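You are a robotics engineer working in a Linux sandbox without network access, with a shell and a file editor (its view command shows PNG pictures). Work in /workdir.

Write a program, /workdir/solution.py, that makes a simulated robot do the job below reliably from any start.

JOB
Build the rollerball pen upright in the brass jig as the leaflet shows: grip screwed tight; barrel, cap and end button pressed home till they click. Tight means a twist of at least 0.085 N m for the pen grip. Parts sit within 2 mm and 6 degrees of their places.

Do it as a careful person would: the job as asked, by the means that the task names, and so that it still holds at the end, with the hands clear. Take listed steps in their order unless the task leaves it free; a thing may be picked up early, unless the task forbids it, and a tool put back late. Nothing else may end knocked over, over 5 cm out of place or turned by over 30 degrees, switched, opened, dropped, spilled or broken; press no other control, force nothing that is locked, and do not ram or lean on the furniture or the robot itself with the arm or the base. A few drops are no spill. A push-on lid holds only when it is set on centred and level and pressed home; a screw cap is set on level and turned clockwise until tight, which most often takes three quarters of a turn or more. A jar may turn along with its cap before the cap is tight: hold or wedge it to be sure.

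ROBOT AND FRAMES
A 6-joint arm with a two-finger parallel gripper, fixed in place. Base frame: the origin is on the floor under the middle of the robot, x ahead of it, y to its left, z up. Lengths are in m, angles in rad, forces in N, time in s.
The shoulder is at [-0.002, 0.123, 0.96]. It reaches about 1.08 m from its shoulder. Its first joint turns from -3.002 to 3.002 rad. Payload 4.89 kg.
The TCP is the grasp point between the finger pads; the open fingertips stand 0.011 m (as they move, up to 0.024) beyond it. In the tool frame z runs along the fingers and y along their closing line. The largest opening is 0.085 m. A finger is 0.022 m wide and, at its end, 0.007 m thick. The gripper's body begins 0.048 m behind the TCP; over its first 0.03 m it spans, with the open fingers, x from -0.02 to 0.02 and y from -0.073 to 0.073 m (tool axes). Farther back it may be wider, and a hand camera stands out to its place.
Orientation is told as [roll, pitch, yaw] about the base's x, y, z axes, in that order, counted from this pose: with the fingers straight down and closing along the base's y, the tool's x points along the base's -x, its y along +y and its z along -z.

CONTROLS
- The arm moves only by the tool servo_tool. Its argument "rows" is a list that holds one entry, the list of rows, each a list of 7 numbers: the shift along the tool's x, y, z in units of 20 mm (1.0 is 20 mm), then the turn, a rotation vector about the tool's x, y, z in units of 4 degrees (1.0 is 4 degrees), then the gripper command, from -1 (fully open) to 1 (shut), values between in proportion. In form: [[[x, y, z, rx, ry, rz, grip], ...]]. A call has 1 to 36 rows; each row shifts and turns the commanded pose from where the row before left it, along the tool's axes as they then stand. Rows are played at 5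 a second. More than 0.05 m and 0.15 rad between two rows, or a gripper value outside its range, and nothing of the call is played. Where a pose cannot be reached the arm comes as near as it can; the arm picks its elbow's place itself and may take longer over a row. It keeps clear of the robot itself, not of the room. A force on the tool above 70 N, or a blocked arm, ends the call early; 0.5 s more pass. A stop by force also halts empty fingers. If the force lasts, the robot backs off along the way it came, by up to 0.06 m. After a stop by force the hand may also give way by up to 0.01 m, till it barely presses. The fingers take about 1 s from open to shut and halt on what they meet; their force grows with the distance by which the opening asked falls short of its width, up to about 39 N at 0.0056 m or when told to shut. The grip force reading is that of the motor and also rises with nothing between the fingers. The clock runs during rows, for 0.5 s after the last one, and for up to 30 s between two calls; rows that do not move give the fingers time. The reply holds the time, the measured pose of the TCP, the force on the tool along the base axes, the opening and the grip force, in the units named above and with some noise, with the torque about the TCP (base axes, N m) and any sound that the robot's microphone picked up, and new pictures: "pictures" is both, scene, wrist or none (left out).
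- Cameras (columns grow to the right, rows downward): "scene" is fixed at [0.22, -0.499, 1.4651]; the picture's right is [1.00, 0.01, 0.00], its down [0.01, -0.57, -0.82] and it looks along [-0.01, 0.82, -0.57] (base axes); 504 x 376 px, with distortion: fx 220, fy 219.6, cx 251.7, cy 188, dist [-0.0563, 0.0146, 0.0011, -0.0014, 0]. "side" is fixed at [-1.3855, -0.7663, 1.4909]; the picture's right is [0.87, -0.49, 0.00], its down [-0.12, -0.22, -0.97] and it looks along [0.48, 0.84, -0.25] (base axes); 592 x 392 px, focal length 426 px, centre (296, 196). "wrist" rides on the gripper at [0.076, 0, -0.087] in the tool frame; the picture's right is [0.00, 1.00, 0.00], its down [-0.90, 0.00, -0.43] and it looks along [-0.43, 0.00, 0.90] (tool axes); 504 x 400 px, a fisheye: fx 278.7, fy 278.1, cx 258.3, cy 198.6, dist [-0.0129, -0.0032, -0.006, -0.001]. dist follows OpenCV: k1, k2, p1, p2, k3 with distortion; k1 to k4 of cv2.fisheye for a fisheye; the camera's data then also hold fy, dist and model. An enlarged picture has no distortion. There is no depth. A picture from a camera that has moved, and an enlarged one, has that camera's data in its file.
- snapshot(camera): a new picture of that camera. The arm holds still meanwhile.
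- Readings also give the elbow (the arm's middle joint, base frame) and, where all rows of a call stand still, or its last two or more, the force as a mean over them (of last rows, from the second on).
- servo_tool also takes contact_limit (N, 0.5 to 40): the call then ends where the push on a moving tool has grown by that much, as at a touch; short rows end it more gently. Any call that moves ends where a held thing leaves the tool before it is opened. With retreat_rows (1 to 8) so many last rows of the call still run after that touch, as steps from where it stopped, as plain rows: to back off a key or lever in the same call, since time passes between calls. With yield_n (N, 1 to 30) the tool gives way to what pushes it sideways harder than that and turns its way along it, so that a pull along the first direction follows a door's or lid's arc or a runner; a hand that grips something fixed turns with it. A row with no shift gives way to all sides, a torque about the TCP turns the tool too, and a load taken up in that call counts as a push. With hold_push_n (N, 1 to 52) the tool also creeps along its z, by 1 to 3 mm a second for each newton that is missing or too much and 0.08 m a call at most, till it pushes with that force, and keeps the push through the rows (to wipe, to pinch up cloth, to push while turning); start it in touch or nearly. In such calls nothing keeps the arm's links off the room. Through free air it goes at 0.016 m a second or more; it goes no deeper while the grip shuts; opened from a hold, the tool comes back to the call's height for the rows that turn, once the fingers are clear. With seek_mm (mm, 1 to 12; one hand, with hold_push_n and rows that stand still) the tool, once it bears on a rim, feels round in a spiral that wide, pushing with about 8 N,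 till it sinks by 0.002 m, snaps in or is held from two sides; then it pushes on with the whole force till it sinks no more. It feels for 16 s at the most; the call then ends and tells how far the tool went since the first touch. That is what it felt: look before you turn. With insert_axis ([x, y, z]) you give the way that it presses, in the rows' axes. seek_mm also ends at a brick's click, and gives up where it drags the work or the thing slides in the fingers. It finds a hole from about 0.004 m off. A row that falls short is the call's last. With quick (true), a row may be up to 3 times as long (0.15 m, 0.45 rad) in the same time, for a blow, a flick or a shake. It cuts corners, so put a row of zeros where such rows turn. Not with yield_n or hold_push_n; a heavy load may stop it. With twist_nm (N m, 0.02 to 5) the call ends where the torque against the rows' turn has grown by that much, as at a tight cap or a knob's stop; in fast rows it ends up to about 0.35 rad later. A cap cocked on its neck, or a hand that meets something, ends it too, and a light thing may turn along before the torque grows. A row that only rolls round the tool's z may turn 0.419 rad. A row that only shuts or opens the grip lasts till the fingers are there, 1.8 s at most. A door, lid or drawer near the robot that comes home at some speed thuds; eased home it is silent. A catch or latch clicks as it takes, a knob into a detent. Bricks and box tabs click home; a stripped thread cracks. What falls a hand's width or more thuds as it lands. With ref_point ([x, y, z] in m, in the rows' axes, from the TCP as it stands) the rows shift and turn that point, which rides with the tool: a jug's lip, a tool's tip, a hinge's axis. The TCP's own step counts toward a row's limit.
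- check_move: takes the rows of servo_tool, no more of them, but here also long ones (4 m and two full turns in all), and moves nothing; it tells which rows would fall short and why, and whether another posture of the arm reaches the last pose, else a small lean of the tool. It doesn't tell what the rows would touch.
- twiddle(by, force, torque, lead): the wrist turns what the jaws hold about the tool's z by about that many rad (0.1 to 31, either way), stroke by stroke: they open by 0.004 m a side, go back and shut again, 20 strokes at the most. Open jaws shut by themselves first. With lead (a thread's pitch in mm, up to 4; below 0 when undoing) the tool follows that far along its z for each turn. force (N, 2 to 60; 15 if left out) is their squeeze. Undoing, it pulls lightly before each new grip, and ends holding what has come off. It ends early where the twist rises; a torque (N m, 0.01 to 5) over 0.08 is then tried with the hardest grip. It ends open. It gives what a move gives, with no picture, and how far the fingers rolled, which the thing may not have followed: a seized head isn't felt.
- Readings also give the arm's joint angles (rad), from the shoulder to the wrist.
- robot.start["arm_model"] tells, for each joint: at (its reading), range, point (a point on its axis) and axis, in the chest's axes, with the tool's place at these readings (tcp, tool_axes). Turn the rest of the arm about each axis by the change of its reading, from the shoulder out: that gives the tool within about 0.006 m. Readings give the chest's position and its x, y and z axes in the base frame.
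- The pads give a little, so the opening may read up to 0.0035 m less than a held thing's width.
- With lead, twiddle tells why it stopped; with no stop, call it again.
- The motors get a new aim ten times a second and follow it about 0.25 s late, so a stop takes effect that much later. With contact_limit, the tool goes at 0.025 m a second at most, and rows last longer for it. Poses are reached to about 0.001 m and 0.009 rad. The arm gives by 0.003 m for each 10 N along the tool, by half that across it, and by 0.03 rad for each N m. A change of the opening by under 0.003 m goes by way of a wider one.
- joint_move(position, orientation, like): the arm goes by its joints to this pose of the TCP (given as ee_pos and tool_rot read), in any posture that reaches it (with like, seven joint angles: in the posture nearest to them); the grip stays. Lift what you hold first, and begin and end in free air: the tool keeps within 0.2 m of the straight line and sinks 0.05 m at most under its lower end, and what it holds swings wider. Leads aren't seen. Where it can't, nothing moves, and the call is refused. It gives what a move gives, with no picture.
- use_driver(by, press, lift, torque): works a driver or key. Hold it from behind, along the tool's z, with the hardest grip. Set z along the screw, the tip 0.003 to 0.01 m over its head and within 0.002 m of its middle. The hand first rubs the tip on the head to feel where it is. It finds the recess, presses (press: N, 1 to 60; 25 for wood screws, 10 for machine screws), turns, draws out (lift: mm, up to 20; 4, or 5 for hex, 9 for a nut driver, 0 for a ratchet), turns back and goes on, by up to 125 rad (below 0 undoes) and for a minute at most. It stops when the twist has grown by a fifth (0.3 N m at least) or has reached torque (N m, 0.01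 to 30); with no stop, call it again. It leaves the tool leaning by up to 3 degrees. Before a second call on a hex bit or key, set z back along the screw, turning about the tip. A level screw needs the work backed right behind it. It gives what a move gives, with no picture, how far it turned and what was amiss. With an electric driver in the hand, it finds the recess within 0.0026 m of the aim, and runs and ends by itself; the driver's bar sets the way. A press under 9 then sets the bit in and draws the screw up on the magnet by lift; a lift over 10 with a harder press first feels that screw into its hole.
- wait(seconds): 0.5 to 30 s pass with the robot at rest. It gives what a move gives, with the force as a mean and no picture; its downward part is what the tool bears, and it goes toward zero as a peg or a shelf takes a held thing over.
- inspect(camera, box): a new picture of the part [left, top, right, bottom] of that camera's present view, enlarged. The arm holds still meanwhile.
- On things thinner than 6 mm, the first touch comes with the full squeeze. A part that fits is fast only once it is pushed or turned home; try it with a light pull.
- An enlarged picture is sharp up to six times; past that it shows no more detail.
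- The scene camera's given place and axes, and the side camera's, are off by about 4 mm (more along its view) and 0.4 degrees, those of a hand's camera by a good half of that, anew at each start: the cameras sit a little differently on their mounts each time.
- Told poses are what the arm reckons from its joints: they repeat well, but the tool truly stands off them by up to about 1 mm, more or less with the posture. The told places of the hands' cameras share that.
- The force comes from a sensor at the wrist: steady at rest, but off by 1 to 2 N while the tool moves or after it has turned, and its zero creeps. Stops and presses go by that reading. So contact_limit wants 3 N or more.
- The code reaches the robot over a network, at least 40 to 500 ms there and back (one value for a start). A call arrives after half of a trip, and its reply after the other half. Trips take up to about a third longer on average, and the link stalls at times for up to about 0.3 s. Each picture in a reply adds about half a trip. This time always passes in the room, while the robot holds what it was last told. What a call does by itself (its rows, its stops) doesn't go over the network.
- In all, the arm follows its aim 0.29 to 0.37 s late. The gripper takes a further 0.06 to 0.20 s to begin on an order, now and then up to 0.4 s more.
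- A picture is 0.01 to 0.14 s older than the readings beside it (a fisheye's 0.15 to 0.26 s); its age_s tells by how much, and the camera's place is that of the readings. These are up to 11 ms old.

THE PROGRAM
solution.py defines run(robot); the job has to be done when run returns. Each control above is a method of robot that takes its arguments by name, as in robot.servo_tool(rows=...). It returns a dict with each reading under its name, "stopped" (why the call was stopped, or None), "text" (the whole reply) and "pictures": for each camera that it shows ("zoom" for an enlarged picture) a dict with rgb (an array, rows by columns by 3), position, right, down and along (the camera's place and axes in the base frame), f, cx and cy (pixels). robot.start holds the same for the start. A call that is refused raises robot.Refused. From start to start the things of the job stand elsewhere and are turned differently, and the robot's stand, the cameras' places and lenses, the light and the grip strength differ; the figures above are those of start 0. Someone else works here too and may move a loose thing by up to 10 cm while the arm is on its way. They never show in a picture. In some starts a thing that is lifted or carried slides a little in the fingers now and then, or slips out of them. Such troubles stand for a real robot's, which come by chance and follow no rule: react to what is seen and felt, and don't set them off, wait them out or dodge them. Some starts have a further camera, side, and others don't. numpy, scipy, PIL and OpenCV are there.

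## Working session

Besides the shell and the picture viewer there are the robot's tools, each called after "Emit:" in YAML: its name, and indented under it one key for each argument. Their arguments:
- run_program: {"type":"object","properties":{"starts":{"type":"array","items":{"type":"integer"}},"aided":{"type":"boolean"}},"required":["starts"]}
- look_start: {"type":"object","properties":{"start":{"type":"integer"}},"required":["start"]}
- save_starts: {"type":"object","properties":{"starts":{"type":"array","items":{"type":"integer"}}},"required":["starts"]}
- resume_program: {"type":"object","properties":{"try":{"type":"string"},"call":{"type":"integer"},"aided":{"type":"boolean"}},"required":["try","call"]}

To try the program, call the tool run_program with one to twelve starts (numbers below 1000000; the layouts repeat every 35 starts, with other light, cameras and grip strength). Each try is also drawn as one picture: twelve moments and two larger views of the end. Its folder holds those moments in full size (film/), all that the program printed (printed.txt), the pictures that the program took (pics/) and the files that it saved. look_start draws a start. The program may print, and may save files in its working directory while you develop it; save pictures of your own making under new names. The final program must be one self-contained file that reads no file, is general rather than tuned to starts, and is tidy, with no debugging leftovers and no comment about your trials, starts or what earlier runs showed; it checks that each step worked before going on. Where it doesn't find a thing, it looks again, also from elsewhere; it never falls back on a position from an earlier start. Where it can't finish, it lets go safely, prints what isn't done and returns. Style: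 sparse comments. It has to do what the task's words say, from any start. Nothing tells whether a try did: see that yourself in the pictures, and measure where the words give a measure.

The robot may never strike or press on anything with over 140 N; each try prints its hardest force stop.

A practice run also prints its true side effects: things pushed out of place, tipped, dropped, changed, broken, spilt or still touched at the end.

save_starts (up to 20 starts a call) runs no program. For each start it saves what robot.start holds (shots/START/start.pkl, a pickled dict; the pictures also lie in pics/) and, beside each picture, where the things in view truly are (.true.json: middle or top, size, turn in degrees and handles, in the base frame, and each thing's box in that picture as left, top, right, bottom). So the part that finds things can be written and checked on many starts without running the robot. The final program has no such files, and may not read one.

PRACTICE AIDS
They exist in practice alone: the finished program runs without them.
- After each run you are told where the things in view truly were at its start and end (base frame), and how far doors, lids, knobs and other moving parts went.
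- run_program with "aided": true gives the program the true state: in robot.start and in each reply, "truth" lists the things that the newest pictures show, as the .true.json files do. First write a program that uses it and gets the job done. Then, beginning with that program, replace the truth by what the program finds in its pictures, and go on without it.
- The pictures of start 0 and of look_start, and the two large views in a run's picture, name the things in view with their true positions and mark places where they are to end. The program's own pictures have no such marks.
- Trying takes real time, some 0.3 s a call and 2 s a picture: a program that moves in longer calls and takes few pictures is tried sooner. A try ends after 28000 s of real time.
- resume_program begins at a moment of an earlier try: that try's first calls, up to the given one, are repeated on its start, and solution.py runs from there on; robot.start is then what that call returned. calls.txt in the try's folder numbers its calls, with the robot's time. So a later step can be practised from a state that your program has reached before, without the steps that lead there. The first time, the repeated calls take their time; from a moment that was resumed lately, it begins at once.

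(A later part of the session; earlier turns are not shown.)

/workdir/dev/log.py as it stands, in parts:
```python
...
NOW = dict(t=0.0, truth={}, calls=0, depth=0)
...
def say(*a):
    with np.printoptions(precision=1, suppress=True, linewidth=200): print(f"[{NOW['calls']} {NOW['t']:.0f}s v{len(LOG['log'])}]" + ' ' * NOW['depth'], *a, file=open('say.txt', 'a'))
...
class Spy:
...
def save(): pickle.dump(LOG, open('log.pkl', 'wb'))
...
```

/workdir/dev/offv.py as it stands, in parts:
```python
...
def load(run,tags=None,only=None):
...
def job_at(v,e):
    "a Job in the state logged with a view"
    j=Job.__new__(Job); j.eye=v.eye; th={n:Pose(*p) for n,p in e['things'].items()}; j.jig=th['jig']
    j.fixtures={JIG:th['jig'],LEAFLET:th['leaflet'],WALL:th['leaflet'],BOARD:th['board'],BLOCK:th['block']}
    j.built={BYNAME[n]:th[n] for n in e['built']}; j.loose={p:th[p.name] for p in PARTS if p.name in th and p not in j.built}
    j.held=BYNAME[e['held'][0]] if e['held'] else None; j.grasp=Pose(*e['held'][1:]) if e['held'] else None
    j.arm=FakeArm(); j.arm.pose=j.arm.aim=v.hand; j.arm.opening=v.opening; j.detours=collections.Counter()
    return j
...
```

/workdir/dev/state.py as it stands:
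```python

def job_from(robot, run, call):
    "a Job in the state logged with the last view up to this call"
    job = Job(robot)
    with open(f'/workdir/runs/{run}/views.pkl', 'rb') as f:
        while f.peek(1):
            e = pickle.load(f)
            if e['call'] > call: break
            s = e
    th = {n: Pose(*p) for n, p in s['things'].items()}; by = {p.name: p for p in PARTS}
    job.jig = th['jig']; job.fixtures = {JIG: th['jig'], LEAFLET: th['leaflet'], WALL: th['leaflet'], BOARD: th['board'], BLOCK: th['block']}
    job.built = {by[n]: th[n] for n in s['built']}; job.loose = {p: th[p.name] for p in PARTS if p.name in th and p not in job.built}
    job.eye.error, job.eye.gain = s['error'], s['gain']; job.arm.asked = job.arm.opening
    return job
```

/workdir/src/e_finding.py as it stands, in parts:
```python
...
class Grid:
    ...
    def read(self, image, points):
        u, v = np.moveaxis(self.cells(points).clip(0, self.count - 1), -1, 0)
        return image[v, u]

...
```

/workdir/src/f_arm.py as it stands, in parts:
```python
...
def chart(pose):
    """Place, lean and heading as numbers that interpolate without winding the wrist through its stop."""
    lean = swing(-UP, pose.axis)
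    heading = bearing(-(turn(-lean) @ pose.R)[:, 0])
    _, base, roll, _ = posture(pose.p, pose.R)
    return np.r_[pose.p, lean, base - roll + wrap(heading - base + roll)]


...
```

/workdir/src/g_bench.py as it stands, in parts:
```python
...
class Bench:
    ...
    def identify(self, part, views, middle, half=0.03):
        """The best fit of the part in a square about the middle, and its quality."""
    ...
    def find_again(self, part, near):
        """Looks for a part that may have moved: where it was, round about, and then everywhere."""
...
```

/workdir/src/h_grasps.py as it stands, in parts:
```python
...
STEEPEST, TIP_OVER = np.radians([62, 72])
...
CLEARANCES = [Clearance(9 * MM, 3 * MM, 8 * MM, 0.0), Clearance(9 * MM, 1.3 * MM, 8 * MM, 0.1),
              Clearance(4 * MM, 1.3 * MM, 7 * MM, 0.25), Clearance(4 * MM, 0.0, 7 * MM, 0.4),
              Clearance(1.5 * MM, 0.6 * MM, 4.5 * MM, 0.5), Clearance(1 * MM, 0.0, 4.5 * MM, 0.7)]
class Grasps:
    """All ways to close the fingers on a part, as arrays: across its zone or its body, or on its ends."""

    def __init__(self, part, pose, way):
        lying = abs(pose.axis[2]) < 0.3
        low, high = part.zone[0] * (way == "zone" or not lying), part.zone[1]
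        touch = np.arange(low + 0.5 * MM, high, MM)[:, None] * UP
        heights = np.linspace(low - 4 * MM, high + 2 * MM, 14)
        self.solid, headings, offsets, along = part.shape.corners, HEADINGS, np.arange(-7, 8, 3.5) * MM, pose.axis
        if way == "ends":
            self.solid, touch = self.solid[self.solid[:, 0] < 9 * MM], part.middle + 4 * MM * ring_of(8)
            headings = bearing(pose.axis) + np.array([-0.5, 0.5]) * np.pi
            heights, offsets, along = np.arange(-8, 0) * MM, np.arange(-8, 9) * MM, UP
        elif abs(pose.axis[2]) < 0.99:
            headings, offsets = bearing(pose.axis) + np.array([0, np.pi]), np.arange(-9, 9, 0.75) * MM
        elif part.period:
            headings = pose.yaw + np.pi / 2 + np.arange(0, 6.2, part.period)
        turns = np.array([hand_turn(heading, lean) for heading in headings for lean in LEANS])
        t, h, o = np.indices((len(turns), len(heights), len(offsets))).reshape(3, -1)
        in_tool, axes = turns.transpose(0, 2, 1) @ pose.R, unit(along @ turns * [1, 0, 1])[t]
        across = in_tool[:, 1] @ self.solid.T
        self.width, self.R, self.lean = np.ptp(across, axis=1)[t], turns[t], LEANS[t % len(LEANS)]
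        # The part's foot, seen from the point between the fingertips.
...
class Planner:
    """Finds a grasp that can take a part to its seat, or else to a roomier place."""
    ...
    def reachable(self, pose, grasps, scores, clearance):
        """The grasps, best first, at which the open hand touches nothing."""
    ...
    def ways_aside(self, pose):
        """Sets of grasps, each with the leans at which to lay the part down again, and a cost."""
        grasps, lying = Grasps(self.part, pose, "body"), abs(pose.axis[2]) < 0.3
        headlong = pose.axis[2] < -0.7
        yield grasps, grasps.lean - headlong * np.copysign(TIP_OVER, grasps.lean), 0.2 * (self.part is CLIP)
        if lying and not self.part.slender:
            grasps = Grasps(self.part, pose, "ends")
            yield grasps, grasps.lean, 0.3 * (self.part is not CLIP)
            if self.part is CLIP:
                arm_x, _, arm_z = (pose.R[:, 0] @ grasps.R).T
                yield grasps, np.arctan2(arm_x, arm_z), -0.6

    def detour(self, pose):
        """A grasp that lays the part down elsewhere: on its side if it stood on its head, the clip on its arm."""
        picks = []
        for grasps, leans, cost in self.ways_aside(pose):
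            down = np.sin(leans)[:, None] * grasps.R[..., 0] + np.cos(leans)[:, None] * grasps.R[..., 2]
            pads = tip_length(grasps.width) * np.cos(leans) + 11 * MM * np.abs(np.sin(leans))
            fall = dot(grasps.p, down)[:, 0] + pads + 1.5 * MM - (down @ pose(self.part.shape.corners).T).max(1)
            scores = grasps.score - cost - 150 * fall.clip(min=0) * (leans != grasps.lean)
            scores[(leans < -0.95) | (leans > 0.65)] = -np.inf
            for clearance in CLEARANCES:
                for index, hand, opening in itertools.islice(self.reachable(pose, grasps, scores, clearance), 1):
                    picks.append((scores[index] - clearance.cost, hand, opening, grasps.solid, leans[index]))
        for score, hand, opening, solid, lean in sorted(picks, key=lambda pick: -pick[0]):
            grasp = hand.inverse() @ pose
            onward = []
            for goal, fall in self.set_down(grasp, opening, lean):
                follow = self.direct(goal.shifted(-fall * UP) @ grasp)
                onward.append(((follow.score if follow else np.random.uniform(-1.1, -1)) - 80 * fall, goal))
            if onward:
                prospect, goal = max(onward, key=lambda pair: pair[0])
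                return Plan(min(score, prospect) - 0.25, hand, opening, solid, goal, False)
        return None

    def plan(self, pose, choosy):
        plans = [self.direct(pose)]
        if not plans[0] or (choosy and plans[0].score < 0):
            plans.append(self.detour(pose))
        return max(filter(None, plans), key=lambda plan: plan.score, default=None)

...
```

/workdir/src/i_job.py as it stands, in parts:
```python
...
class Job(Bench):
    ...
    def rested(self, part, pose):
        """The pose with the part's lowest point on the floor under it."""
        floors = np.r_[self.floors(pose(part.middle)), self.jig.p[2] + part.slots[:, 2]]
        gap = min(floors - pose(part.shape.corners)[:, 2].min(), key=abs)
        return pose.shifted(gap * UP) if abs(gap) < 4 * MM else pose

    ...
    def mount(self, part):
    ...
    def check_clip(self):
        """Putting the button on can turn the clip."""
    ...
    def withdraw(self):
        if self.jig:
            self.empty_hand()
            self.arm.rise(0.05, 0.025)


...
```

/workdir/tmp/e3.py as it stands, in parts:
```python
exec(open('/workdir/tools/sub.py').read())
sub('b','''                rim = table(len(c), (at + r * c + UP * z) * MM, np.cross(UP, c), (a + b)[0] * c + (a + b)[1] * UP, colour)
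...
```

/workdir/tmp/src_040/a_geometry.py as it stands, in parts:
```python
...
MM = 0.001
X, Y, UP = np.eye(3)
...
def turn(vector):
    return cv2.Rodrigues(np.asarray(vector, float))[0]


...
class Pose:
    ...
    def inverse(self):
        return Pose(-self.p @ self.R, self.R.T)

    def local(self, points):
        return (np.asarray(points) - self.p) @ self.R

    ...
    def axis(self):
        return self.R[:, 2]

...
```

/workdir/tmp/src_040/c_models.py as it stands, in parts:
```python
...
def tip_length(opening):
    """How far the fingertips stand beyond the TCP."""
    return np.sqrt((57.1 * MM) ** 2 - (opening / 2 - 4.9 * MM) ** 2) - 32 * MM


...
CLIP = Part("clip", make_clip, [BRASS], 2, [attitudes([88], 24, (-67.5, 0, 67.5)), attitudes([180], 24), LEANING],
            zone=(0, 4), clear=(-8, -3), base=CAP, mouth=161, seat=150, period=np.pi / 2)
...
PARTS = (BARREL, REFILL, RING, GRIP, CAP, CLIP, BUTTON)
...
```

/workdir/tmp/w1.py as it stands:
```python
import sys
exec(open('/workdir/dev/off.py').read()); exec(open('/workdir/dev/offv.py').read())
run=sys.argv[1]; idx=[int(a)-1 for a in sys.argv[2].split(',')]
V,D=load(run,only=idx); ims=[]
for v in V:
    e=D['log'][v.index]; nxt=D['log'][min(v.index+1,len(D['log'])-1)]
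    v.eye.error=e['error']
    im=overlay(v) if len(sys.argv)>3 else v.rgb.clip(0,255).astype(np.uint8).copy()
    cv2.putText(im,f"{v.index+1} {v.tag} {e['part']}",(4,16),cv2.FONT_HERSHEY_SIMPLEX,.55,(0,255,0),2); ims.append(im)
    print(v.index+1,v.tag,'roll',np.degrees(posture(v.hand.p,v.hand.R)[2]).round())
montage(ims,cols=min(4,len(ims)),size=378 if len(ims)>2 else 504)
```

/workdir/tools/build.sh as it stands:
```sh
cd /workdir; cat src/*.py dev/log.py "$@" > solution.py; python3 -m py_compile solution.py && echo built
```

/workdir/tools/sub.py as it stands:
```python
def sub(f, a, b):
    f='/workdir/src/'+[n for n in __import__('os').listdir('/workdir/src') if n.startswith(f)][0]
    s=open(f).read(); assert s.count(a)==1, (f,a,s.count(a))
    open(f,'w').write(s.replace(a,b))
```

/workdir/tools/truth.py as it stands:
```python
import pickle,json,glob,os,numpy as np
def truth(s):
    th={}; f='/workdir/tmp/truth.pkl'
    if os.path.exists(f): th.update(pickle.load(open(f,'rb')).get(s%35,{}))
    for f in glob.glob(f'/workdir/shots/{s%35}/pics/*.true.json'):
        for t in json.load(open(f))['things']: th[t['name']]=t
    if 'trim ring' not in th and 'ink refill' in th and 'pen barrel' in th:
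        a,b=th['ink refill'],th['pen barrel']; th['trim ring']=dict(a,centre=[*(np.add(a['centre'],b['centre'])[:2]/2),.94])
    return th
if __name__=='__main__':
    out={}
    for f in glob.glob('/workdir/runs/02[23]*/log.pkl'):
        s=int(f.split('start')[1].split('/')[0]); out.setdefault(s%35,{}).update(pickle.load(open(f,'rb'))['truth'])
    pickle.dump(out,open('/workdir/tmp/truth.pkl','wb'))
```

Emit:
run_program:
  starts: [243,246,247,222,230,240,234,238]

```text
start 243: the program ran to its end; ended at 800 s after 340 calls; force stops 0; side effects: none; picture: runs/040_start243/film.png
truly, at the start (base frame, m): ink refill middle [0.843, 0.339, 0.967], turned -99.0 degrees; trim ring middle [0.853, 0.398, 0.94], turned -99.0 degrees; pocket clip middle [0.504, 0.108, 0.926], turned -143.0 degrees; pen barrel middle [0.862, 0.457, 0.955], turned -99.0 degrees; pen grip middle [0.639, 0.064, 0.915], turned 104.0 degrees; pen cap middle [0.635, 0.362, 0.928], turned -54.0 degrees; end button middle [0.72, 0.098, 0.907], turned -26.0 degrees
truly, at the end (base frame, m): ink refill middle [0.732, 0.251, 0.977], turned -84.0 degrees; trim ring middle [0.731, 0.251, 1.002], turned -146.0 degrees; pocket clip middle [0.731, 0.251, 1.035], turned -134.0 degrees; pen barrel middle [0.732, 0.251, 0.961], turned -139.0 degrees; pen cap middle [0.732, 0.252, 1.033], turned -64.0 degrees; end button middle [0.732, 0.252, 1.061], turned -21.0 degrees; peg board middle [0.536, 0.174, 0.934], turned -131.0 degrees; leaflet middle [0.887, 0.076, 1.033], turned -133.0 degrees; pen parts block middle [0.853, 0.398, 0.922], turned -99.0 degrees; top drawer middle [0.725, 0.265, 0.779], slid to 0.0 (shut 0.0, open 0.475)
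truly, parts that move: top drawer slides from 0 (shut) to 475 (open) mm: 0 at the start, 0 to 0 on the way, 0 at the end; second drawer slides from 0 (shut) to 475 (open) mm: 0 at the start, 0 to 0 on the way, 0 at the end

start 246: the program ran to its end; ended at 878 s after 360 calls; force stops 0; side effects: none; picture: runs/040_start246/film.png
truly, at the start (base frame, m): ink refill middle [0.748, 0.448, 0.967], turned -171.0 degrees; trim ring middle [0.808, 0.457, 0.94], turned -171.0 degrees; pocket clip middle [0.486, 0.101, 0.911], turned -133.0 degrees; pen barrel middle [0.867, 0.466, 0.955], turned -171.0 degrees; pen grip middle [0.7, 0.188, 0.915], turned 5.0 degrees; pen cap middle [0.454, 0.187, 0.928], turned 141.0 degrees; end button middle [0.742, 0.202, 0.907], turned -143.0 degrees; peg board middle [0.571, 0.142, 0.934], turned -132.0 degrees
truly, at the end (base frame, m): trim ring middle [0.731, 0.251, 1.002], turned 170.0 degrees; pocket clip middle [0.731, 0.25, 1.035], turned -136.0 degrees; pen barrel middle [0.732, 0.251, 0.961], turned 161.0 degrees; pen cap middle [0.731, 0.251, 1.033], turned 151.0 degrees; end button middle [0.731, 0.251, 1.061], turned -94.0 degrees; leaflet middle [0.871, 0.074, 1.033], turned -129.0 degrees; peg board middle [0.571, 0.142, 0.934], turned -132.0 degrees; pen parts block middle [0.808, 0.457, 0.922], turned -171.0 degrees; top drawer middle [0.725, 0.265, 0.779], slid to 0.0 (shut 0.0, open 0.475)
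truly, parts that move: top drawer slides from 0 (shut) to 475 (open) mm: 0 at the start, 0 to 0 on the way, 0 at the end; second drawer slides from 0 (shut) to 475 (open) mm: 0 at the start, 0 to 0 on the way, 0 at the end; third drawer slides from 0 (shut) to 475 (open) mm: 0 at the start, 0 to 0 on the way, 0 at the end

start 247: the program ran to its end; ended at 749 s after 309 calls; force stops 0; side effects: none; picture: runs/040_start247/film.png
truly, at the start (base frame, m): ink refill middle [0.798, 0.45, 0.967], turned -144.0 degrees; pocket clip middle [0.683, 0.231, 0.914], turned 63.0 degrees; pen barrel middle [0.894, 0.521, 0.955], turned -144.0 degrees; pen grip middle [0.722, 0.24, 0.915], turned 36.0 degrees; pen cap middle [0.602, 0.258, 0.928], turned 1.0 degrees
truly, at the end (base frame, m): ink refill middle [0.767, 0.286, 0.977], turned -161.0 degrees; trim ring middle [0.767, 0.286, 1.002], turned -157.0 degrees; pocket clip middle [0.767, 0.285, 1.035], turned -136.0 degrees; pen barrel middle [0.767, 0.286, 0.961], turned -140.0 degrees; pen cap middle [0.767, 0.286, 1.033], turned 4.0 degrees; end button middle [0.767, 0.286, 1.061], turned -41.0 degrees; leaflet middle [0.906, 0.139, 1.033], turned -133.0 degrees; peg board middle [0.624, 0.159, 0.934], turned -140.0 degrees; pen parts block middle [0.846, 0.486, 0.922], turned -144.0 degrees; top drawer middle [0.76, 0.3, 0.779], slid to 0.0 (shut 0.0, open 0.475)
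truly, parts that move: top drawer slides from 0 (shut) to 475 (open) mm: 0 at the start, 0 to 0 on the way, 0 at the end; second drawer slides from 0 (shut) to 475 (open) mm: 0 at the start, 0 to 0 on the way, 0 at the end; third drawer slides from 0 (shut) to 475 (open) mm: 0 at the start, 0 to 0 on the way, 0 at the end

start 222: the program ran to its end; ended at 921 s after 377 calls; force stops 0; side effects: none; picture: runs/040_start222/film.png
truly, at the start (base frame, m): ink refill middle [0.658, 0.422, 0.967], turned -157.0 degrees; trim ring middle [0.713, 0.446, 0.94], turned -157.0 degrees; pocket clip middle [0.553, 0.184, 0.925], turned -60.0 degrees; pen barrel middle [0.768, 0.47, 0.955], turned -157.0 degrees; pen grip middle [0.588, 0.453, 0.915], turned 166.0 degrees; pen cap middle [0.516, 0.227, 0.946], turned 12.0 degrees; end button middle [0.456, 0.122, 0.907], turned -145.0 degrees
truly, at the end (base frame, m): trim ring middle [0.661, 0.322, 1.002], turned -175.0 degrees; pocket clip middle [0.661, 0.321, 1.035], turned -137.0 degrees; pen barrel middle [0.661, 0.322, 0.961], turned -139.0 degrees; pen cap middle [0.661, 0.322, 1.033], turned 19.0 degrees; end button middle [0.661, 0.322, 1.061], turned 75.0 degrees; pen parts block middle [0.713, 0.446, 0.922], turned -157.0 degrees; peg board middle [0.546, 0.194, 0.934], turned -123.0 degrees; leaflet middle [0.823, 0.165, 1.033], turned -137.0 degrees; top drawer middle [0.654, 0.336, 0.779], slid to 0.0 (shut 0.0, open 0.475)
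truly, parts that move: top drawer slides from 0 (shut) to 475 (open) mm: 0 at the start, 0 to 0 on the way, 0 at the end; second drawer slides from 0 (shut) to 475 (open) mm: 0 at the start, 0 to 0 on the way, 0 at the end

start 230: the program ran to its end; ended at 1024 s after 370 calls; force stops 0; side effects: none; picture: runs/040_start230/film.png
truly, at the start (base frame, m): ink refill middle [0.76, 0.323, 0.967], turned -133.0 degrees; pocket clip middle [0.527, 0.119, 0.925], turned -135.0 degrees; pen barrel middle [0.841, 0.411, 0.955], turned -133.0 degrees; pen grip middle [0.702, 0.056, 0.915], turned 162.0 degrees; pen cap middle [0.599, 0.237, 0.928], turned 135.0 degrees; end button middle [0.51, 0.239, 0.908], turned -137.0 degrees; peg board middle [0.518, 0.13, 0.934], turned -130.0 degrees; leaflet middle [0.946, 0.1, 1.033], turned -134.0 degrees
truly, at the end (base frame, m): ink refill middle [0.732, 0.181, 0.977], turned -152.0 degrees; trim ring middle [0.732, 0.181, 1.002], turned -157.0 degrees; pocket clip middle [0.731, 0.18, 1.035], turned -134.0 degrees; pen barrel middle [0.732, 0.181, 0.961], turned -139.0 degrees; pen cap middle [0.732, 0.181, 1.033], turned 121.0 degrees; end button middle [0.732, 0.181, 1.061], turned -75.0 degrees; pen parts block middle [0.8, 0.367, 0.922], turned -133.0 degrees; leaflet middle [0.946, 0.1, 1.033], turned -134.0 degrees; peg board middle [0.518, 0.13, 0.934], turned -130.0 degrees; top drawer middle [0.725, 0.195, 0.779], slid to 0.0 (shut 0.0, open 0.475)
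truly, parts that move: top drawer slides from 0 (shut) to 475 (open) mm: 0 at the start, 0 to 0 on the way, 0 at the end; second drawer slides from 0 (shut) to 475 (open) mm: 0 at the start, 0 to 0 on the way, 0 at the end

start 240: the program ran to its end; ended at 1071 s after 402 calls; force stops 0; side effects: none; picture: runs/040_start240/film.png
truly, at the start (base frame, m): ink refill middle [0.711, 0.397, 0.967], turned -169.0 degrees; pocket clip middle [0.553, 0.202, 0.925], turned 20.0 degrees; pen barrel middle [0.829, 0.42, 0.955], turned -169.0 degrees; pen grip middle [0.672, 0.208, 0.907], turned 110.0 degrees; pen cap middle [0.488, 0.141, 0.946], turned 25.0 degrees; end button middle [0.586, 0.164, 0.925], turned 103.0 degrees
truly, at the end (base frame, m): ink refill middle [0.732, 0.252, 0.977], turned 178.0 degrees; trim ring middle [0.733, 0.252, 1.002], turned -174.0 degrees; pocket clip middle [0.732, 0.252, 1.035], turned -137.0 degrees; pen barrel middle [0.732, 0.251, 0.961], turned 164.0 degrees; pen cap middle [0.733, 0.252, 1.033], turned -137.0 degrees; end button middle [0.733, 0.253, 1.061], turned 123.0 degrees; peg board middle [0.573, 0.163, 0.934], turned -165.0 degrees; leaflet middle [0.923, 0.142, 1.033], turned -135.0 degrees; pen parts block middle [0.77, 0.409, 0.922], turned -169.0 degrees; top drawer middle [0.725, 0.265, 0.779], slid to 0.0 (shut 0.0, open 0.475)
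truly, parts that move: top drawer slides from 0 (shut) to 475 (open) mm: 0 at the start, 0 to 0 on the way, 0 at the end; second drawer slides from 0 (shut) to 475 (open) mm: 0 at the start, 0 to 0 on the way, 0 at the end; third drawer slides from 0 (shut) to 475 (open) mm: 0 at the start, 0 to 0 on the way, 0 at the end
cap: a move ended early (stopped in row 17: the held thing left the tool; the commanded pose is now the measured one)

start 234: the program ran to its end; ended at 785 s after 338 calls; force stops 0; side effects: none; picture: runs/040_start234/film.png
truly, at the start (base frame, m): ink refill middle [0.73, 0.402, 0.967], turned -138.0 degrees; pocket clip middle [0.585, 0.253, 0.925], turned 15.0 degrees; pen barrel middle [0.819, 0.482, 0.955], turned -138.0 degrees; pen grip middle [0.628, 0.193, 0.933], turned -77.0 degrees; pen cap middle [0.522, 0.288, 0.909], turned -156.0 degrees; end button middle [0.579, 0.279, 0.925], turned -103.0 degrees; peg board middle [0.596, 0.226, 0.934], turned -154.0 degrees
truly, at the end (base frame, m): ink refill middle [0.767, 0.286, 0.977], turned -146.0 degrees; trim ring middle [0.767, 0.287, 1.002], turned -151.0 degrees; pocket clip middle [0.766, 0.286, 1.035], turned -135.0 degrees; pen barrel middle [0.767, 0.287, 0.961], turned -140.0 degrees; pen cap middle [0.767, 0.287, 1.033], turned 54.0 degrees; end button middle [0.767, 0.287, 1.061], turned -109.0 degrees; leaflet middle [0.923, 0.208, 1.033], turned -132.0 degrees; peg board middle [0.596, 0.226, 0.934], turned -154.0 degrees; pen parts block middle [0.774, 0.442, 0.922], turned -138.0 degrees; top drawer middle [0.76, 0.301, 0.779], slid to 0.0 (shut 0.0, open 0.475)
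truly, parts that move: top drawer slides from 0 (shut) to 475 (open) mm: 0 at the start, 0 to 0 on the way, 0 at the end; second drawer slides from 0 (shut) to 475 (open) mm: 0 at the start, 0 to 0 on the way, 0 at the end

start 238: the program ran to its end; ended at 2023 s after 818 calls; force stops 0; side effects: none; picture: runs/040_start238/film.png
truly, at the start (base frame, m): ink refill middle [0.876, -0.267, 0.967], turned -146.0 degrees; pocket clip middle [0.581, -0.175, 0.925], turned 56.0 degrees; pen barrel middle [0.976, -0.201, 0.955], turned -146.0 degrees; pen grip middle [0.754, -0.215, 0.927], turned -110.0 degrees; pen cap middle [0.773, -0.138, 0.928], turned -94.0 degrees; end button middle [0.605, -0.118, 0.925], turned -56.0 degrees; leaflet middle [0.698, -0.452, 1.033], turned -179.0 degrees; peg board middle [0.608, -0.153, 0.934], turned -162.0 degrees
truly, at the end (base frame, m): ink refill middle [0.745, -0.24, 0.977], turned -134.0 degrees; trim ring middle [0.745, -0.24, 1.002], turned -172.0 degrees; pocket clip middle [0.587, -0.146, 0.937], turned 164.0 degrees; pen barrel middle [0.745, -0.24, 0.961], turned 175.0 degrees; pen cap middle [0.745, -0.24, 1.033], turned -115.0 degrees; end button middle [0.605, -0.118, 0.925], turned -56.0 degrees; peg board middle [0.608, -0.153, 0.934], turned -162.0 degrees; leaflet middle [0.698, -0.452, 1.033], turned -179.0 degrees; top drawer middle [0.75, -0.225, 0.779], slid to 0.0 (shut 0.0, open 0.475); pen parts block middle [0.926, -0.234, 0.922], turned -146.0 degrees
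truly, parts that move: top drawer slides from 0 (shut) to 475 (open) mm: 0 at the start, 0 to 0 on the way, 0 at the end; second drawer slides from 0 (shut) to 475 (open) mm: 0 at the start, 0 to 0 on the way, 0 at the end; third drawer slides from 0 (shut) to 475 (open) mm: 0 at the start, 0 to 0 on the way, 0 at the end
refill: a move ended early (stopped in row 1: the held thing left the tool; the commanded pose is now the measured one)
clip: a move ended early (stopped in row 23: the held thing left the tool; the commanded pose is now the measured one)
clip: the clip cannot be taken where it was seen
clip: the clip cannot be taken where it was seen
clip: the clip cannot be taken where it was seen
clip: the clip cannot be taken where it was seen
clip: the clip cannot be taken where it was seen
clip: the clip cannot be taken where it was seen
clip: the clip cannot be taken where it was seen
Stopped: the clip could not be mounted. Not done: clip, end button
```

```bash
cd /workdir; export OMP_NUM_THREADS=1 OPENBLAS_NUM_THREADS=1; awk '/== clip/{f=1} f' runs/040_start238/say.txt | cut -c1-170 | head -50
```

```text
[236 647s v71] == clip
[236 647s v71]  plan DETOUR 0.09 lean 18 -> -50 open 11.5
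[239 660s v72]   fit approach q 0.78 moved [-0.3  0.1  0. ] turn [0.3 0.3 0.9] 
[244 670s v72]  picked w 4.0 miss [ 0.1 -0.1  0.2]
[246 677s v72]      * servo_tool  stopped in row 23: the held thing left the tool; the commanded pose is now the measured one [-3.0, -9.3, -6.6]
[246 677s v72]   MOVE RAISED a move ended early (stopped in row 23: the held thing left t goal [ 590.1 -177.6  955.6] lean -50 roll 58 easy True miss [-0.4 -4.5 10.7] 64 
[246 677s v72]  put_down RAISED Trouble('a move ended early (stopped in row 23: the held thing left the tool; the commanded pose is now the measured one)')
[249 682s v72]  empty_hand
[254 694s v74]   examine clip [ 598.8 -170.2  899.3] -> []
[262 712s v78]   examine clip [ 578.3 -129.2  926. ] -> ['clip']
[262 712s v78]   search_everywhere
[262 712s v78]  find_again clip 
[262 712s v78]  plan NONE RAISED
[266 720s v80]   examine clip [ 577.8 -129.6  921.3] -> ['clip']
[266 720s v80]   search_everywhere
[266 720s v80]  find_again clip 
[266 720s v80]  plan NONE RAISED
[272 734s v80]      descend met 3.5 [-0.2, 0.1, 0.4]
[272 734s v80]   press_on 3.5 -0.3
[275 740s v80]  drag
[279 748s v82]   examine clip [ 577.7 -129.6  921.3] -> ['clip']
[279 748s v82]   search_everywhere
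[279 748s v82]  find_again clip 
[279 748s v82]  plan NONE RAISED
[282 759s v82]      descend met 3.5 [0.0, 0.0, 0.9]
[282 759s v82]   press_on 3.5 -0.3
[284 764s v82]  drag
[289 773s v84]   examine clip [ 579.2 -131.   921.3] -> ['clip']
[289 773s v84]   search_everywhere
[289 773s v84]  find_again clip 
[289 773s v84]  plan NONE RAISED
[295 789s v84]      descend met 3.5 [-0.5, -0.3, 0.9]
[295 789s v84]   press_on 3.5 -0.3
[298 796s v84]  drag
[302 803s v86]   examine clip [ 578.9 -130.8  921.3] -> ['clip']
[302 803s v86]   search_everywhere
[302 803s v86]  find_again clip 
[302 803s v86]  plan NONE RAISED
[306 816s v86]      descend met 3.5 [0.0, 0.0, 1.2]
[306 816s v86]   press_on 3.5 -0.3
[309 822s v86]  drag
[313 830s v88]   examine clip [ 579.  -131.3  921.3] -> ['clip']
[313 830s v88]   search_everywhere
[313 830s v88]  find_again clip 
[313 830s v88]  plan NONE RAISED
[319 845s v88]      descend met 3.5 [0.0, -0.4, 0.5]
[319 845s v88]   press_on 3.5 -0.3
[321 850s v88]  drag
[326 861s v90]   examine clip [ 575.6 -127.7  921.3] -> ['clip']
[326 861s v90]   search_everywhere
```

```bash
cd /workdir; export OMP_NUM_THREADS=1 OPENBLAS_NUM_THREADS=1; python tmp/w1.py 040_start238 72,77,78,79,80,83,84,90 o >/dev/null; cp tmp/m.png tmp/m2.png; python tmp/w1.py 040_start238 77,78 > /dev/null; grep -n "stopped in\|heard" runs/040_start238/say.txt | cut -c1-170 | head
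```

```text
32:[99 250s v42]       * servo_tool heard: snap None [0.4, -0.5, 18.0]
40:[115 282s v45]     * servo_tool  stopped in row 1: the held thing left the tool; the commanded pose is now the measured one [-0.2, -0.2, 0.1]
41:[115 282s v45]  MOVE RAISED a move ended early (stopped in row 1: the held thing left th goal [ 770.5 -258.8 1136.5] lean 9 roll 4 easy True miss [101.   -7.4 -83.1] 4
108:[228 634s v69]       * servo_tool heard: snap None [-0.7, 0.1, 15.1]
116:[246 677s v72]      * servo_tool  stopped in row 23: the held thing left the tool; the commanded pose is now the measured one [-3.0, -9.3, -6.6]
117:[246 677s v72]   MOVE RAISED a move ended early (stopped in row 23: the held thing left t goal [ 590.1 -177.6  955.6] lean -50 roll 58 easy True miss [-0.4 -4.5 10.7]
118:[246 677s v72]  put_down RAISED Trouble('a move ended early (stopped in row 23: the held thing left the tool; the commanded pose is now the measured one)')
```

View /workdir/tmp/m2.png

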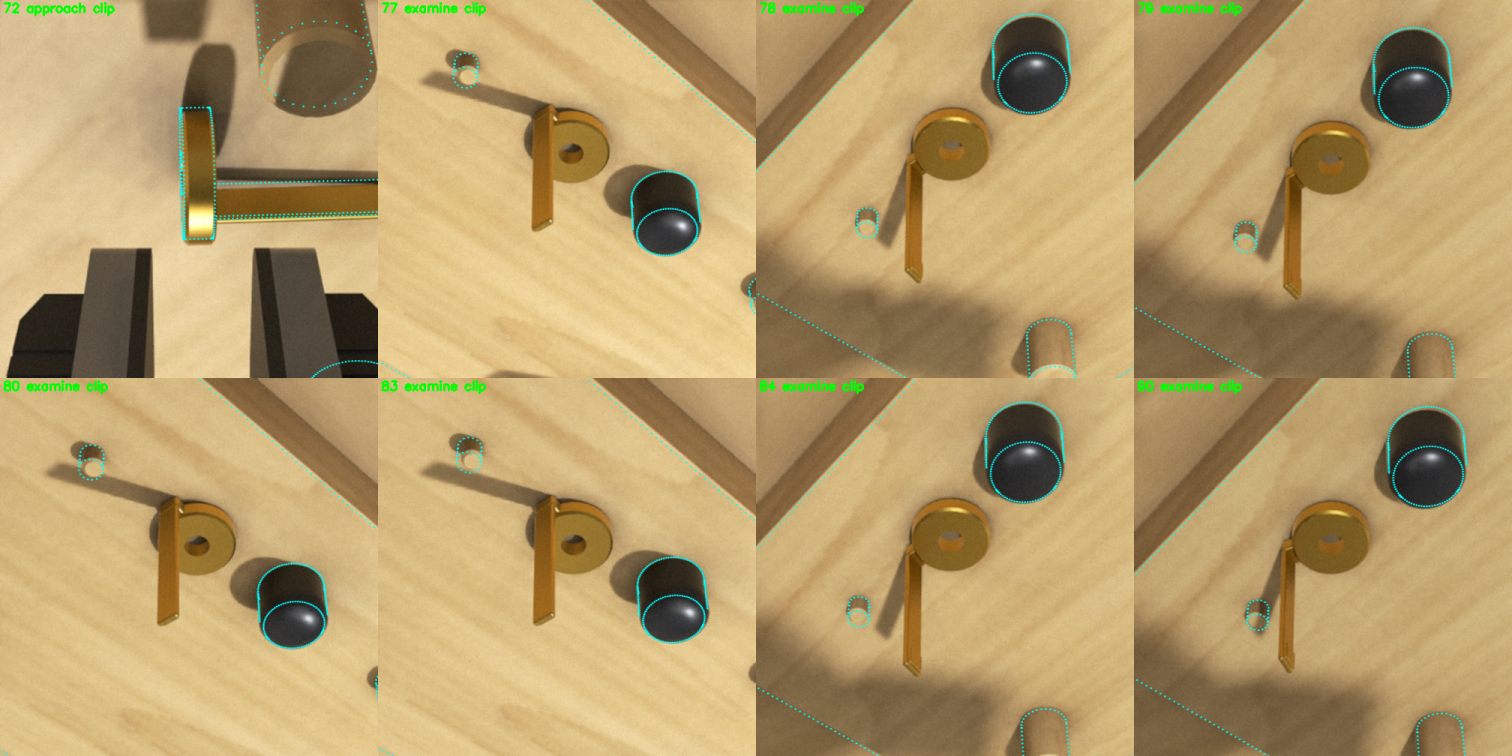

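View /workdir/tmp/m.png

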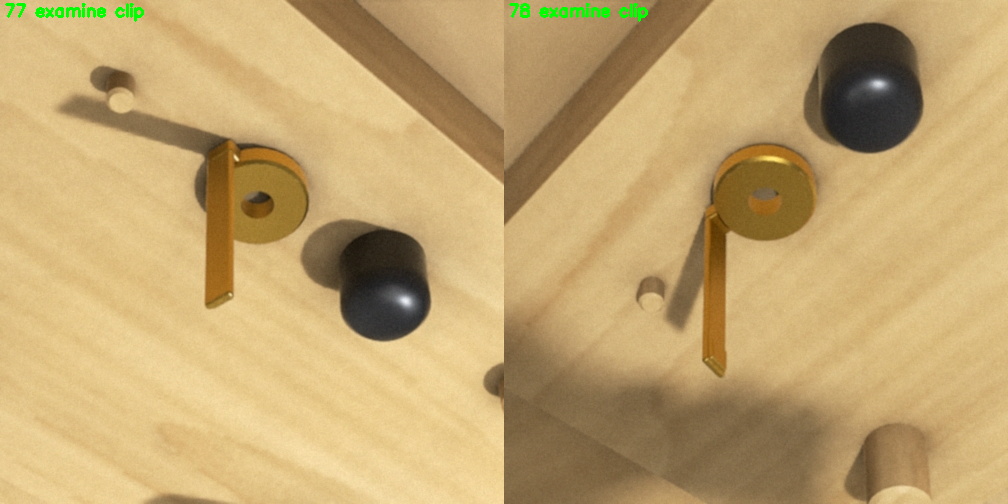

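```bash
cd /workdir; export OMP_NUM_THREADS=1 OPENBLAS_NUM_THREADS=1; cat tmp/p4.py; cat > tmp/q4.py <<'EOF'
exec(open('/workdir/dev/off.py').read()); exec(open('/workdir/dev/offv.py').read())
V,D=load('040_start238',only=[78,79]); e=D['log'][79]
j=job_at(V[-1],e); spot=np.array([577.8,-129.6,921.3])*MM
pose,q=j.identify(CLIP,V,spot); print(q,pose.p,pose.R,j.jig.p)
j.loose[CLIP]=pose; pose=j.rested(CLIP,pose); print(pose.p)
P=Planner(j,CLIP)
for grasps,leans,cost in P.ways_aside(pose):
    print('usable',grasps.usable.sum(),len(grasps.usable),'widths',np.unique(grasps.width.round(4)))
    scores=grasps.score.copy(); scores[(leans < -0.95) | (leans > 0.65)] = -np.inf
    print('finite',(np.isfinite(scores)&grasps.usable).sum())
    for c in CLEARANCES:
        L=list(P.reachable(pose,grasps,scores,c)); print(c,len(L),{(round(np.degrees(grasps.lean[i])),round(np.degrees(chart(h)[6]))) for i,h,o in L})
pickle.dump((pose.p,pose.R),open('tmp/clip238.pkl','wb'))
EOF
python tmp/q4.py
```

```text
# planner on dropped parts: random lying poses around the work area
exec(open('/workdir/dev/off.py').read()); exec(open('/workdir/dev/offv.py').read())
names=sys.argv[1].split(','); N=int(sys.argv[2])
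def job(run):
    D=data(run); V,_=load(run,only=[0]); ev={n:s for n,c,s in D['events']}; rng=np.random.default_rng(int(run.split('start')[1])); out=[]
    for name in names:
        name,_,how=name.partition(':'); part=[p for p in PARTS if name in p.name][0]
        if part.name not in ev: continue
        j=job_at(V[0],ev[part.name]); src=j.loose[part].p
        for k in range(N):
            for _ in range(200):
                R=turn(UP*rng.uniform(0,6.3))@(turn(Y*np.pi/2) if how=='' else turn(Y*np.pi) if how=='h' else np.eye(3))
                if part is CLIP and how=='': R=part.rests[0][rng.integers(48)]
                c=j.jig.p+(src-j.jig.p)*rng.uniform(0,1)+rng.normal(size=3)*0.04
                p=np.r_[(c-R@part.middle)[:2],j.jig.p[2]-(part.shape.corners@R.T)[:,2].min()]; pose=Pose(p,R)
                if j.room(part).heights(pose(part.rough.skin[:,:3]),1*MM).max()<j.jig.p[2]+1e-4: break
            j.loose[part]=pose; t=time.time()
            try:
                pl=Planner(j,part).plan(pose,True)
                if not pl: Planner(j,part).drag(pose); out.append((name+how,'drag',0,0,0,time.time()-t)); continue
                ln=lambda h:round(np.degrees(np.arcsin(-h.R[2,0])))
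                out.append((name+how,'direct' if pl.direct else 'detour',pl.score,ln(pl.hand),ln(pl.goal),time.time()-t))
            except Trouble: out.append((name+how,'fail',0,0,0,time.time()-t)); 
            if out[-1][1]=='fail' and len(sys.argv)>3: print(run,name,(j.jig.local(pose(part.middle))*1e3).round(),round(np.degrees(bearing(j.jig.R.T@pose.axis))))
    return out
with Pool(2) as P: R=sum(P.map(job,done_runs('028*')),[])
for n in dict.fromkeys(r[0] for r in R):
    r=[x for x in R if x[0]==n]; print(n,collections.Counter(x[1] for x in r),'tmax %.1f'%max(x[5] for x in r))
    print('   ',' '.join('%s%.2f:%d>%d'%('D' if x[1]=='detour' else '',x[2],x[3],x[4]) for x in r[:14] if x[1]!='fail'))
0.6694473134334437 [ 0.58 -0.13  0.92] [[-1.   -0.09  0.01]
 [-0.09  1.    0.  ]
 [-0.01  0.   -1.  ]] [ 0.74 -0.24  0.9 ]
[ 0.58 -0.13  0.92]
usable 1288 3640 widths [0.02 0.02]
finite 812
Clearance(margin=0.009000000000000001, gap=0.003, play=0.008, cost=0.0) 0 set()
Clearance(margin=0.009000000000000001, gap=0.0013000000000000002, play=0.008, cost=0.1) 0 set()
Clearance(margin=0.004, gap=0.0013000000000000002, play=0.007, cost=0.25) 0 set()
Clearance(margin=0.004, gap=0.0, play=0.007, cost=0.4) 1 {(18, -175)}
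Clearance(margin=0.0015, gap=0.0006, play=0.0045000000000000005, cost=0.5) 0 set()
Clearance(margin=0.001, gap=0.0, play=0.0045000000000000005, cost=0.7) 2 {(18, 5), (18, -175)}
```

```bash
cd /workdir; export OMP_NUM_THREADS=1 OPENBLAS_NUM_THREADS=1; cat > tmp/e4.py <<'EOF'
exec(open('/workdir/tools/sub.py').read())
sub('h','''    """All ways to close the fingers on a part, as arrays: across its zone or its body, or on its ends."""
''','''    """All ways to close the fingers on a part, as arrays: across its zone, its body or its arm, or on its ends."""
''')
sub('h','''        elif abs(pose.axis[2]) < 0.99:
''','''        elif way == "arm":
            self.solid, heights = self.solid[self.solid[:, 0] > 9 * MM], np.arange(-32, -10, 3) * MM
            touch = self.solid.mean(0) * X + np.arange(-33, -4)[:, None] * MM * UP
            headings, offsets = pose.yaw + np.array([0, np.pi]), np.arange(-21, 22) * MM
        elif abs(pose.axis[2]) < 0.99:
''')
s=open('src/h_grasps.py').read()
a=s.index('        grasps, lying = Grasps(self.part, pose, "body")'); b=s.index('    def detour')
s=s[:a]+'''        part, lying, headlong = self.part, abs(pose.axis[2]) < 0.3, pose.axis[2] < -0.7
        for way in ["body"] + ["ends"] * (lying and not part.slender) + ["arm"] * (headlong and part is CLIP):
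            grasps = Grasps(part, pose, way)
            yield grasps, grasps.lean, 1.5 * headlong + (0.2 * (way == "body") if part is CLIP else 0.3 * (way == "ends"))
            if headlong:
                yield grasps, grasps.lean - np.copysign(np.pi / 2 if way == "arm" else TIP_OVER, grasps.lean), 0.2
            if part is CLIP and way != "body":
                arm_x, _, arm_z = (pose.R[:, 0] @ grasps.R).T
                yield grasps, np.arctan2(arm_x, arm_z), -0.6

'''+s[b:]
s=s.replace('''np.copysign(np.pi / 2 if way == "arm" else TIP_OVER, grasps.lean), 0.2''','''np.copysign(np.pi / 2 if way == "arm" else TIP_OVER, grasps.lean), 0.0''').replace('''            yield grasps, grasps.lean, 1.5 * headlong + (0.2 * (way == "body") if part is CLIP else 0.3 * (way == "ends"))
''','''            cost = 0.2 * (way == "body") if part is CLIP else 0.3 * (way == "ends")
            yield grasps, grasps.lean, cost + 1.5 * headlong
''').replace('TIP_OVER, grasps.lean), 0.0','TIP_OVER, grasps.lean), cost')
open('src/h_grasps.py','w').write(s)
EOF
python tmp/e4.py; sed -n '/def ways_aside/,/def detour/p' src/h_grasps.py; cat > tmp/q4.py <<'EOF'
exec(open('/workdir/dev/off.py').read()); exec(open('/workdir/dev/offv.py').read())
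V,D=load('040_start238',only=[78,79]); e=D['log'][79]
j=job_at(V[-1],e); pose0=Pose(*pickle.load(open('tmp/clip238.pkl','rb')))
ln=lambda h:round(np.degrees(np.arcsin(-h.R[2,0])))
for yaw in range(0,360,30):
    pose=Pose(pose0.p,turn(UP*np.radians(yaw))@pose0.R); j.loose[CLIP]=pose; t=time.time()
    pl=Planner(j,CLIP).plan(pose,True)
    if not pl: print(yaw,'none'); continue
    g=pl.hand.inverse()@pose; e=pl.goal@g
    print(yaw,round(pl.score,2),ln(pl.hand),ln(pl.goal),round(pl.opening*1e3,1),'tips in clip',pose.local(pl.hand([0,0,tip_length(0.005)]))*1e3,'x',e.R[:,0],'low',(e(CLIP.shape.corners)[:,2].min()-j.jig.p[2])*1e3,round(time.time()-t,1))
EOF
python tmp/q4.py
```

```text
    def ways_aside(self, pose):
        """Sets of grasps, each with the leans at which to lay the part down again, and a cost."""
        part, lying, headlong = self.part, abs(pose.axis[2]) < 0.3, pose.axis[2] < -0.7
        for way in ["body"] + ["ends"] * (lying and not part.slender) + ["arm"] * (headlong and part is CLIP):
            grasps = Grasps(part, pose, way)
            cost = 0.2 * (way == "body") if part is CLIP else 0.3 * (way == "ends")
            yield grasps, grasps.lean, cost + 1.5 * headlong
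            if headlong:
                yield grasps, grasps.lean - np.copysign(np.pi / 2 if way == "arm" else TIP_OVER, grasps.lean), cost
            if part is CLIP and way != "body":
                arm_x, _, arm_z = (pose.R[:, 0] @ grasps.R).T
                yield grasps, np.arctan2(arm_x, arm_z), -0.6

    def detour(self, pose):Traceback (most recent call last):
  File "/workdir/tmp/q4.py", line 7, in <module>
    pl=Planner(j,CLIP).plan(pose,True)
  File "/workdir/src/h_grasps.py", line 184, in plan
    plans.append(self.detour(pose))
                 ~~~~~~~~~~~^^^^^^
  File "/workdir/src/h_grasps.py", line 161, in detour
    for grasps, leans, cost in self.ways_aside(pose):
                               ~~~~~~~~~~~~~~~^^^^^^
  File "/workdir/src/h_grasps.py", line 148, in ways_aside
    for way in ["body"] + ["ends"] * (lying and not part.slender) + ["arm"] * (headlong and part is CLIP):
                          ~~~~~~~~~^~~~~~~~~~~~~~~~~~~~~~~~~~~~~~
TypeError: can't multiply sequence by non-int of type 'numpy.bool'
```

```bash
cd /workdir; export OMP_NUM_THREADS=1 OPENBLAS_NUM_THREADS=1; cat > tmp/e5.py <<'EOF'
exec(open('/workdir/tools/sub.py').read())
sub('h','''        for way in ["body"] + ["ends"] * (lying and not part.slender) + ["arm"] * (headlong and part is CLIP):
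''','''        ways = {"body": True, "ends": lying and not part.slender, "arm": headlong and part is CLIP}
        for way in filter(ways.get, ways):
''')
EOF
python tmp/e5.py; python tmp/q4.py
```

```text
0 -0.03 36 -54 13.0 tips in clip [  6.     0.01 -20.  ] x [-0.01 -0.    1.  ] low 17.99447803863996 2.6
30 -0.03 36 -54 13.0 tips in clip [  6.     0.01 -20.  ] x [-0.01 -0.    1.  ] low 17.99447803863996 2.4
60 -0.03 36 -54 13.0 tips in clip [  6.     0.01 -20.  ] x [-0.01 -0.    1.  ] low 17.99447803863996 2.3
90 -0.02 -54 36 13.0 tips in clip [  7.     0.02 -23.  ] x [0.   0.01 1.  ] low 17.99447803863996 3.0
120 -0.03 36 -54 13.0 tips in clip [  6.     0.01 -20.  ] x [-0.01 -0.    1.  ] low 17.99447803863996 2.3
150 -1.25 0 0 13.0 tips in clip [ 10.   0. -17.] x [-0.   -1.   -0.01] low -0.017440214600816795 1.4
180 -0.03 36 -54 13.0 tips in clip [  6.     0.01 -20.  ] x [-0.01 -0.    1.  ] low 17.99447803863996 2.3
210 -0.02 -54 36 13.0 tips in clip [  7.     0.02 -23.  ] x [-0.    0.01  1.  ] low 17.99447803863996 3.0
240 -0.03 36 -54 13.0 tips in clip [  6.     0.01 -20.  ] x [-0.01 -0.    1.  ] low 17.99447803863996 2.4
270 -0.03 36 -54 13.0 tips in clip [  6.     0.01 -20.  ] x [-0.01 -0.    1.  ] low 17.99447803863996 2.5
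300 -0.03 36 -54 13.0 tips in clip [  6.     0.01 -20.  ] x [-0.01 -0.    1.  ] low 17.99447803863996 2.5
330 -0.03 36 -54 13.0 tips in clip [  6.     0.01 -20.  ] x [-0.01 -0.    1.  ] low 17.99447803863996 2.3
```

```bash
cd /workdir; cat > dev/r41.py <<'EOF'

def run(robot):
    robot = Spy(robot)
    try:
        job = job_from(robot, '040_start238', 262); job.done = list(PARTS[:5]); NOW['part'] = 'clip'
        job.find_again(CLIP, np.array([0.578, -0.129, 0.926]))
        for part in PARTS[5:]: job.mount(part); job.done.append(part)
        job.check_clip(); job.withdraw()
    except Exception: say(traceback.format_exc()); print(traceback.format_exc()[-300:])
    save()
EOF
bash tools/build.sh dev/state.py dev/r41.py
```

```text
built
```

Emit:
resume_program:
  try: "040_start238"
  call: 262
  aided: true

```text
start 238: the program ran to its end; ended at 919 s after 99 calls; force stops 0; side effects: none; picture: runs/041_start238/film.png
truly, at the start (base frame, m): ink refill middle [0.876, -0.267, 0.967], turned -146.0 degrees; pocket clip middle [0.581, -0.175, 0.925], turned 56.0 degrees; pen barrel middle [0.976, -0.201, 0.955], turned -146.0 degrees; pen grip middle [0.754, -0.215, 0.927], turned -110.0 degrees; pen cap middle [0.773, -0.138, 0.928], turned -94.0 degrees; end button middle [0.605, -0.118, 0.925], turned -56.0 degrees; leaflet middle [0.698, -0.452, 1.033], turned -179.0 degrees; peg board middle [0.608, -0.153, 0.934], turned -162.0 degrees
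truly, at the end (base frame, m): ink refill middle [0.745, -0.24, 0.977], turned -134.0 degrees; trim ring middle [0.745, -0.24, 1.002], turned -172.0 degrees; pocket clip middle [0.744, -0.24, 1.035], turned 179.0 degrees; pen barrel middle [0.745, -0.24, 0.961], turned 175.0 degrees; pen cap middle [0.745, -0.24, 1.033], turned -115.0 degrees; end button middle [0.745, -0.24, 1.061], turned -49.0 degrees; peg board middle [0.608, -0.153, 0.934], turned -162.0 degrees; leaflet middle [0.698, -0.452, 1.033], turned -179.0 degrees; pen parts block middle [0.926, -0.234, 0.922], turned -146.0 degrees; top drawer middle [0.75, -0.225, 0.779], slid to 0.0 (shut 0.0, open 0.475)
truly, parts that move: top drawer slides from 0 (shut) to 475 (open) mm: 0 at the start, 0 to 0 on the way, 0 at the end; second drawer slides from 0 (shut) to 475 (open) mm: 0 at the start, 0 to 0 on the way, 0 at the end; third drawer slides from 0 (shut) to 475 (open) mm: 0 at the start, 0 to 0 on the way, 0 at the end
```

```bash
cd /workdir; cat runs/041_start238/say.txt | cut -c1-170 | head -40
```

```text
[5 720s v2]  examine clip [ 578. -129.  926.] -> ['clip']
[5 720s v2]  search_everywhere
[5 720s v2] find_again clip err [-1.6 -0.8 -0.6] tilt 180/180
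[5 720s v2] == clip
[5 720s v2]  plan DETOUR -0.02 lean 36 -> -54 open 13.0
[8 727s v3]   fit approach q 0.9 moved [0.3 0.2 0. ] turn [-0.1 -0.1 -0. ] err [-1.3 -0.5 -0.7] tilt 180/180
[13 737s v3]  picked w 4.7 miss [ 0.  -0.2  0.1]
[16 747s v3]     descend 16.6 3.5 met foot [-213.2   67.6   28.7] F [0.0, -0.2, 0.1]
[19 752s v3]  put_down
[21 755s v3]  empty_hand
[26 769s v5]   examine clip [ 530.6 -173.   928. ] -> ['clip']
[26 769s v5]   search_everywhere
[26 769s v5]  find_again clip err [-0.9  0.4 -0.5] tilt 64/64
[26 769s v5]  plan direct 0.67 lean -54 -> 10 open 25.4
[29 778s v6]   fit approach q 0.8 moved [0.8 0.1 0. ] turn [-0.   0.3 -0.4] err [-0.2  0.4 -0.5] tilt 64/64
[34 788s v6]  picked w 16.0 miss [ 0.4 -0.4 -0.3]
[38 798s v7]   fit fit_grasp q 0.62 moved [-0.9  0.3 -0.7] turn [  0.1   0.9 -21.5] err [-0.5 -0.1 -0.1] tilt 1/0
[38 798s v7]   fit fit_grasp q 0.67 moved [ 0.3  0.3 -1.8] turn [ -0.1   1.5 -22.1] err [ 0.5 -0.1 -1.2] tilt 1/0
[38 798s v7]   fit fit_grasp q 0.76 moved [-0.  0.  0.] turn [ 0.  -0.   0.1] err [ 0.5 -0.1 -1.2] tilt 1/0
[40 802s v8]   fit fit_grasp q 0.74 moved [ 0.3  0.3 -0.1] turn [-0.3  0.3 -0.2] err [-1.   0.2 -1.1] tilt 0/1
[40 802s v8]   fit fit_grasp q 0.76 moved [ 1.   0.6 -0.8] turn [-0.4  0.5 -0.5] err [-0.4  0.4 -1.8] tilt 1/1
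[40 802s v8]   fit fit_grasp q 0.74 moved [ 0.2  0.1 -0.2] turn [0.  0.  0.2] err [-0.2  0.5 -2. ] tilt 1/1
[41 802s v9]   pen off [-0.1 -0. ]
[45 813s v9]    descend 37.1 3.5 free foot [ -2.6  -0.2 165.1] F [0.0, -0.7, 0.3]
[47 818s v9]     descend 9.0 3.5 met foot [  0.1   0.4 160.2] F [0.3, 0.2, 0.4]
[52 826s v9]     descend 7.0 3.5 met foot [ -0.2   0.3 160.2] F [0.2, 0.1, 0.3]
[56 833s v9]     descend 6.7 3.5 met foot [ -0.2   0.1 160.4] F [0.5, -0.2, 0.6]
[60 841s v9]     descend 7.2 3.5 free foot [  0.7   0.3 156. ] F [0.4, 0.3, 0.4]
[60 841s v9]  feel_in True
[61 844s v9]     descend 9.6 4.5 met foot [  0.5   0.4 151.8] F [-0.6, -0.2, 0.5]
[68 856s v11]    fit see_on_pen q 0.7 moved [-0.3  0.2  0.8] turn [0.1 0.3 0.4] err [-1.7 -0.3  0.1] tilt 0/0
[68 856s v11]  on pen 0.8 yaw 0.3
[68 856s v11] == end button
[68 856s v11]  plan direct 0.6 lean 0 -> -1 open 24.1
[71 864s v12]   fit approach q 0.35 moved [-0.3  0.1 -0. ] turn [ 0.  -0.1  0. ] err [-1.6 -0.2 -0.6] tilt 1/0
[74 871s v12]  picked w 15.5 miss [ 0.  -0.2 -0.2]
[77 877s v13]   fit fit_grasp q 0.67 moved [ 0.1 -0.3  0.1] turn [0.1 0.  0. ] err [-1.4 -0.5 -0.8] tilt 0/1
[77 877s v13]   fit fit_grasp q 0.67 moved [ 0.2 -0.4  0.1] turn [ 1.4  2.3 -0. ] err [-1.3 -0.5 -0.8] tilt 3/1
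[77 877s v13]   fit fit_grasp q 0.7 moved [ 0.2 -0.1 -0.3] turn [ 0.4  0.4 -0. ] err [-1.2 -0.6 -1.1] tilt 3/1
[78 877s v14]   pen off [0.1 0.1]
```

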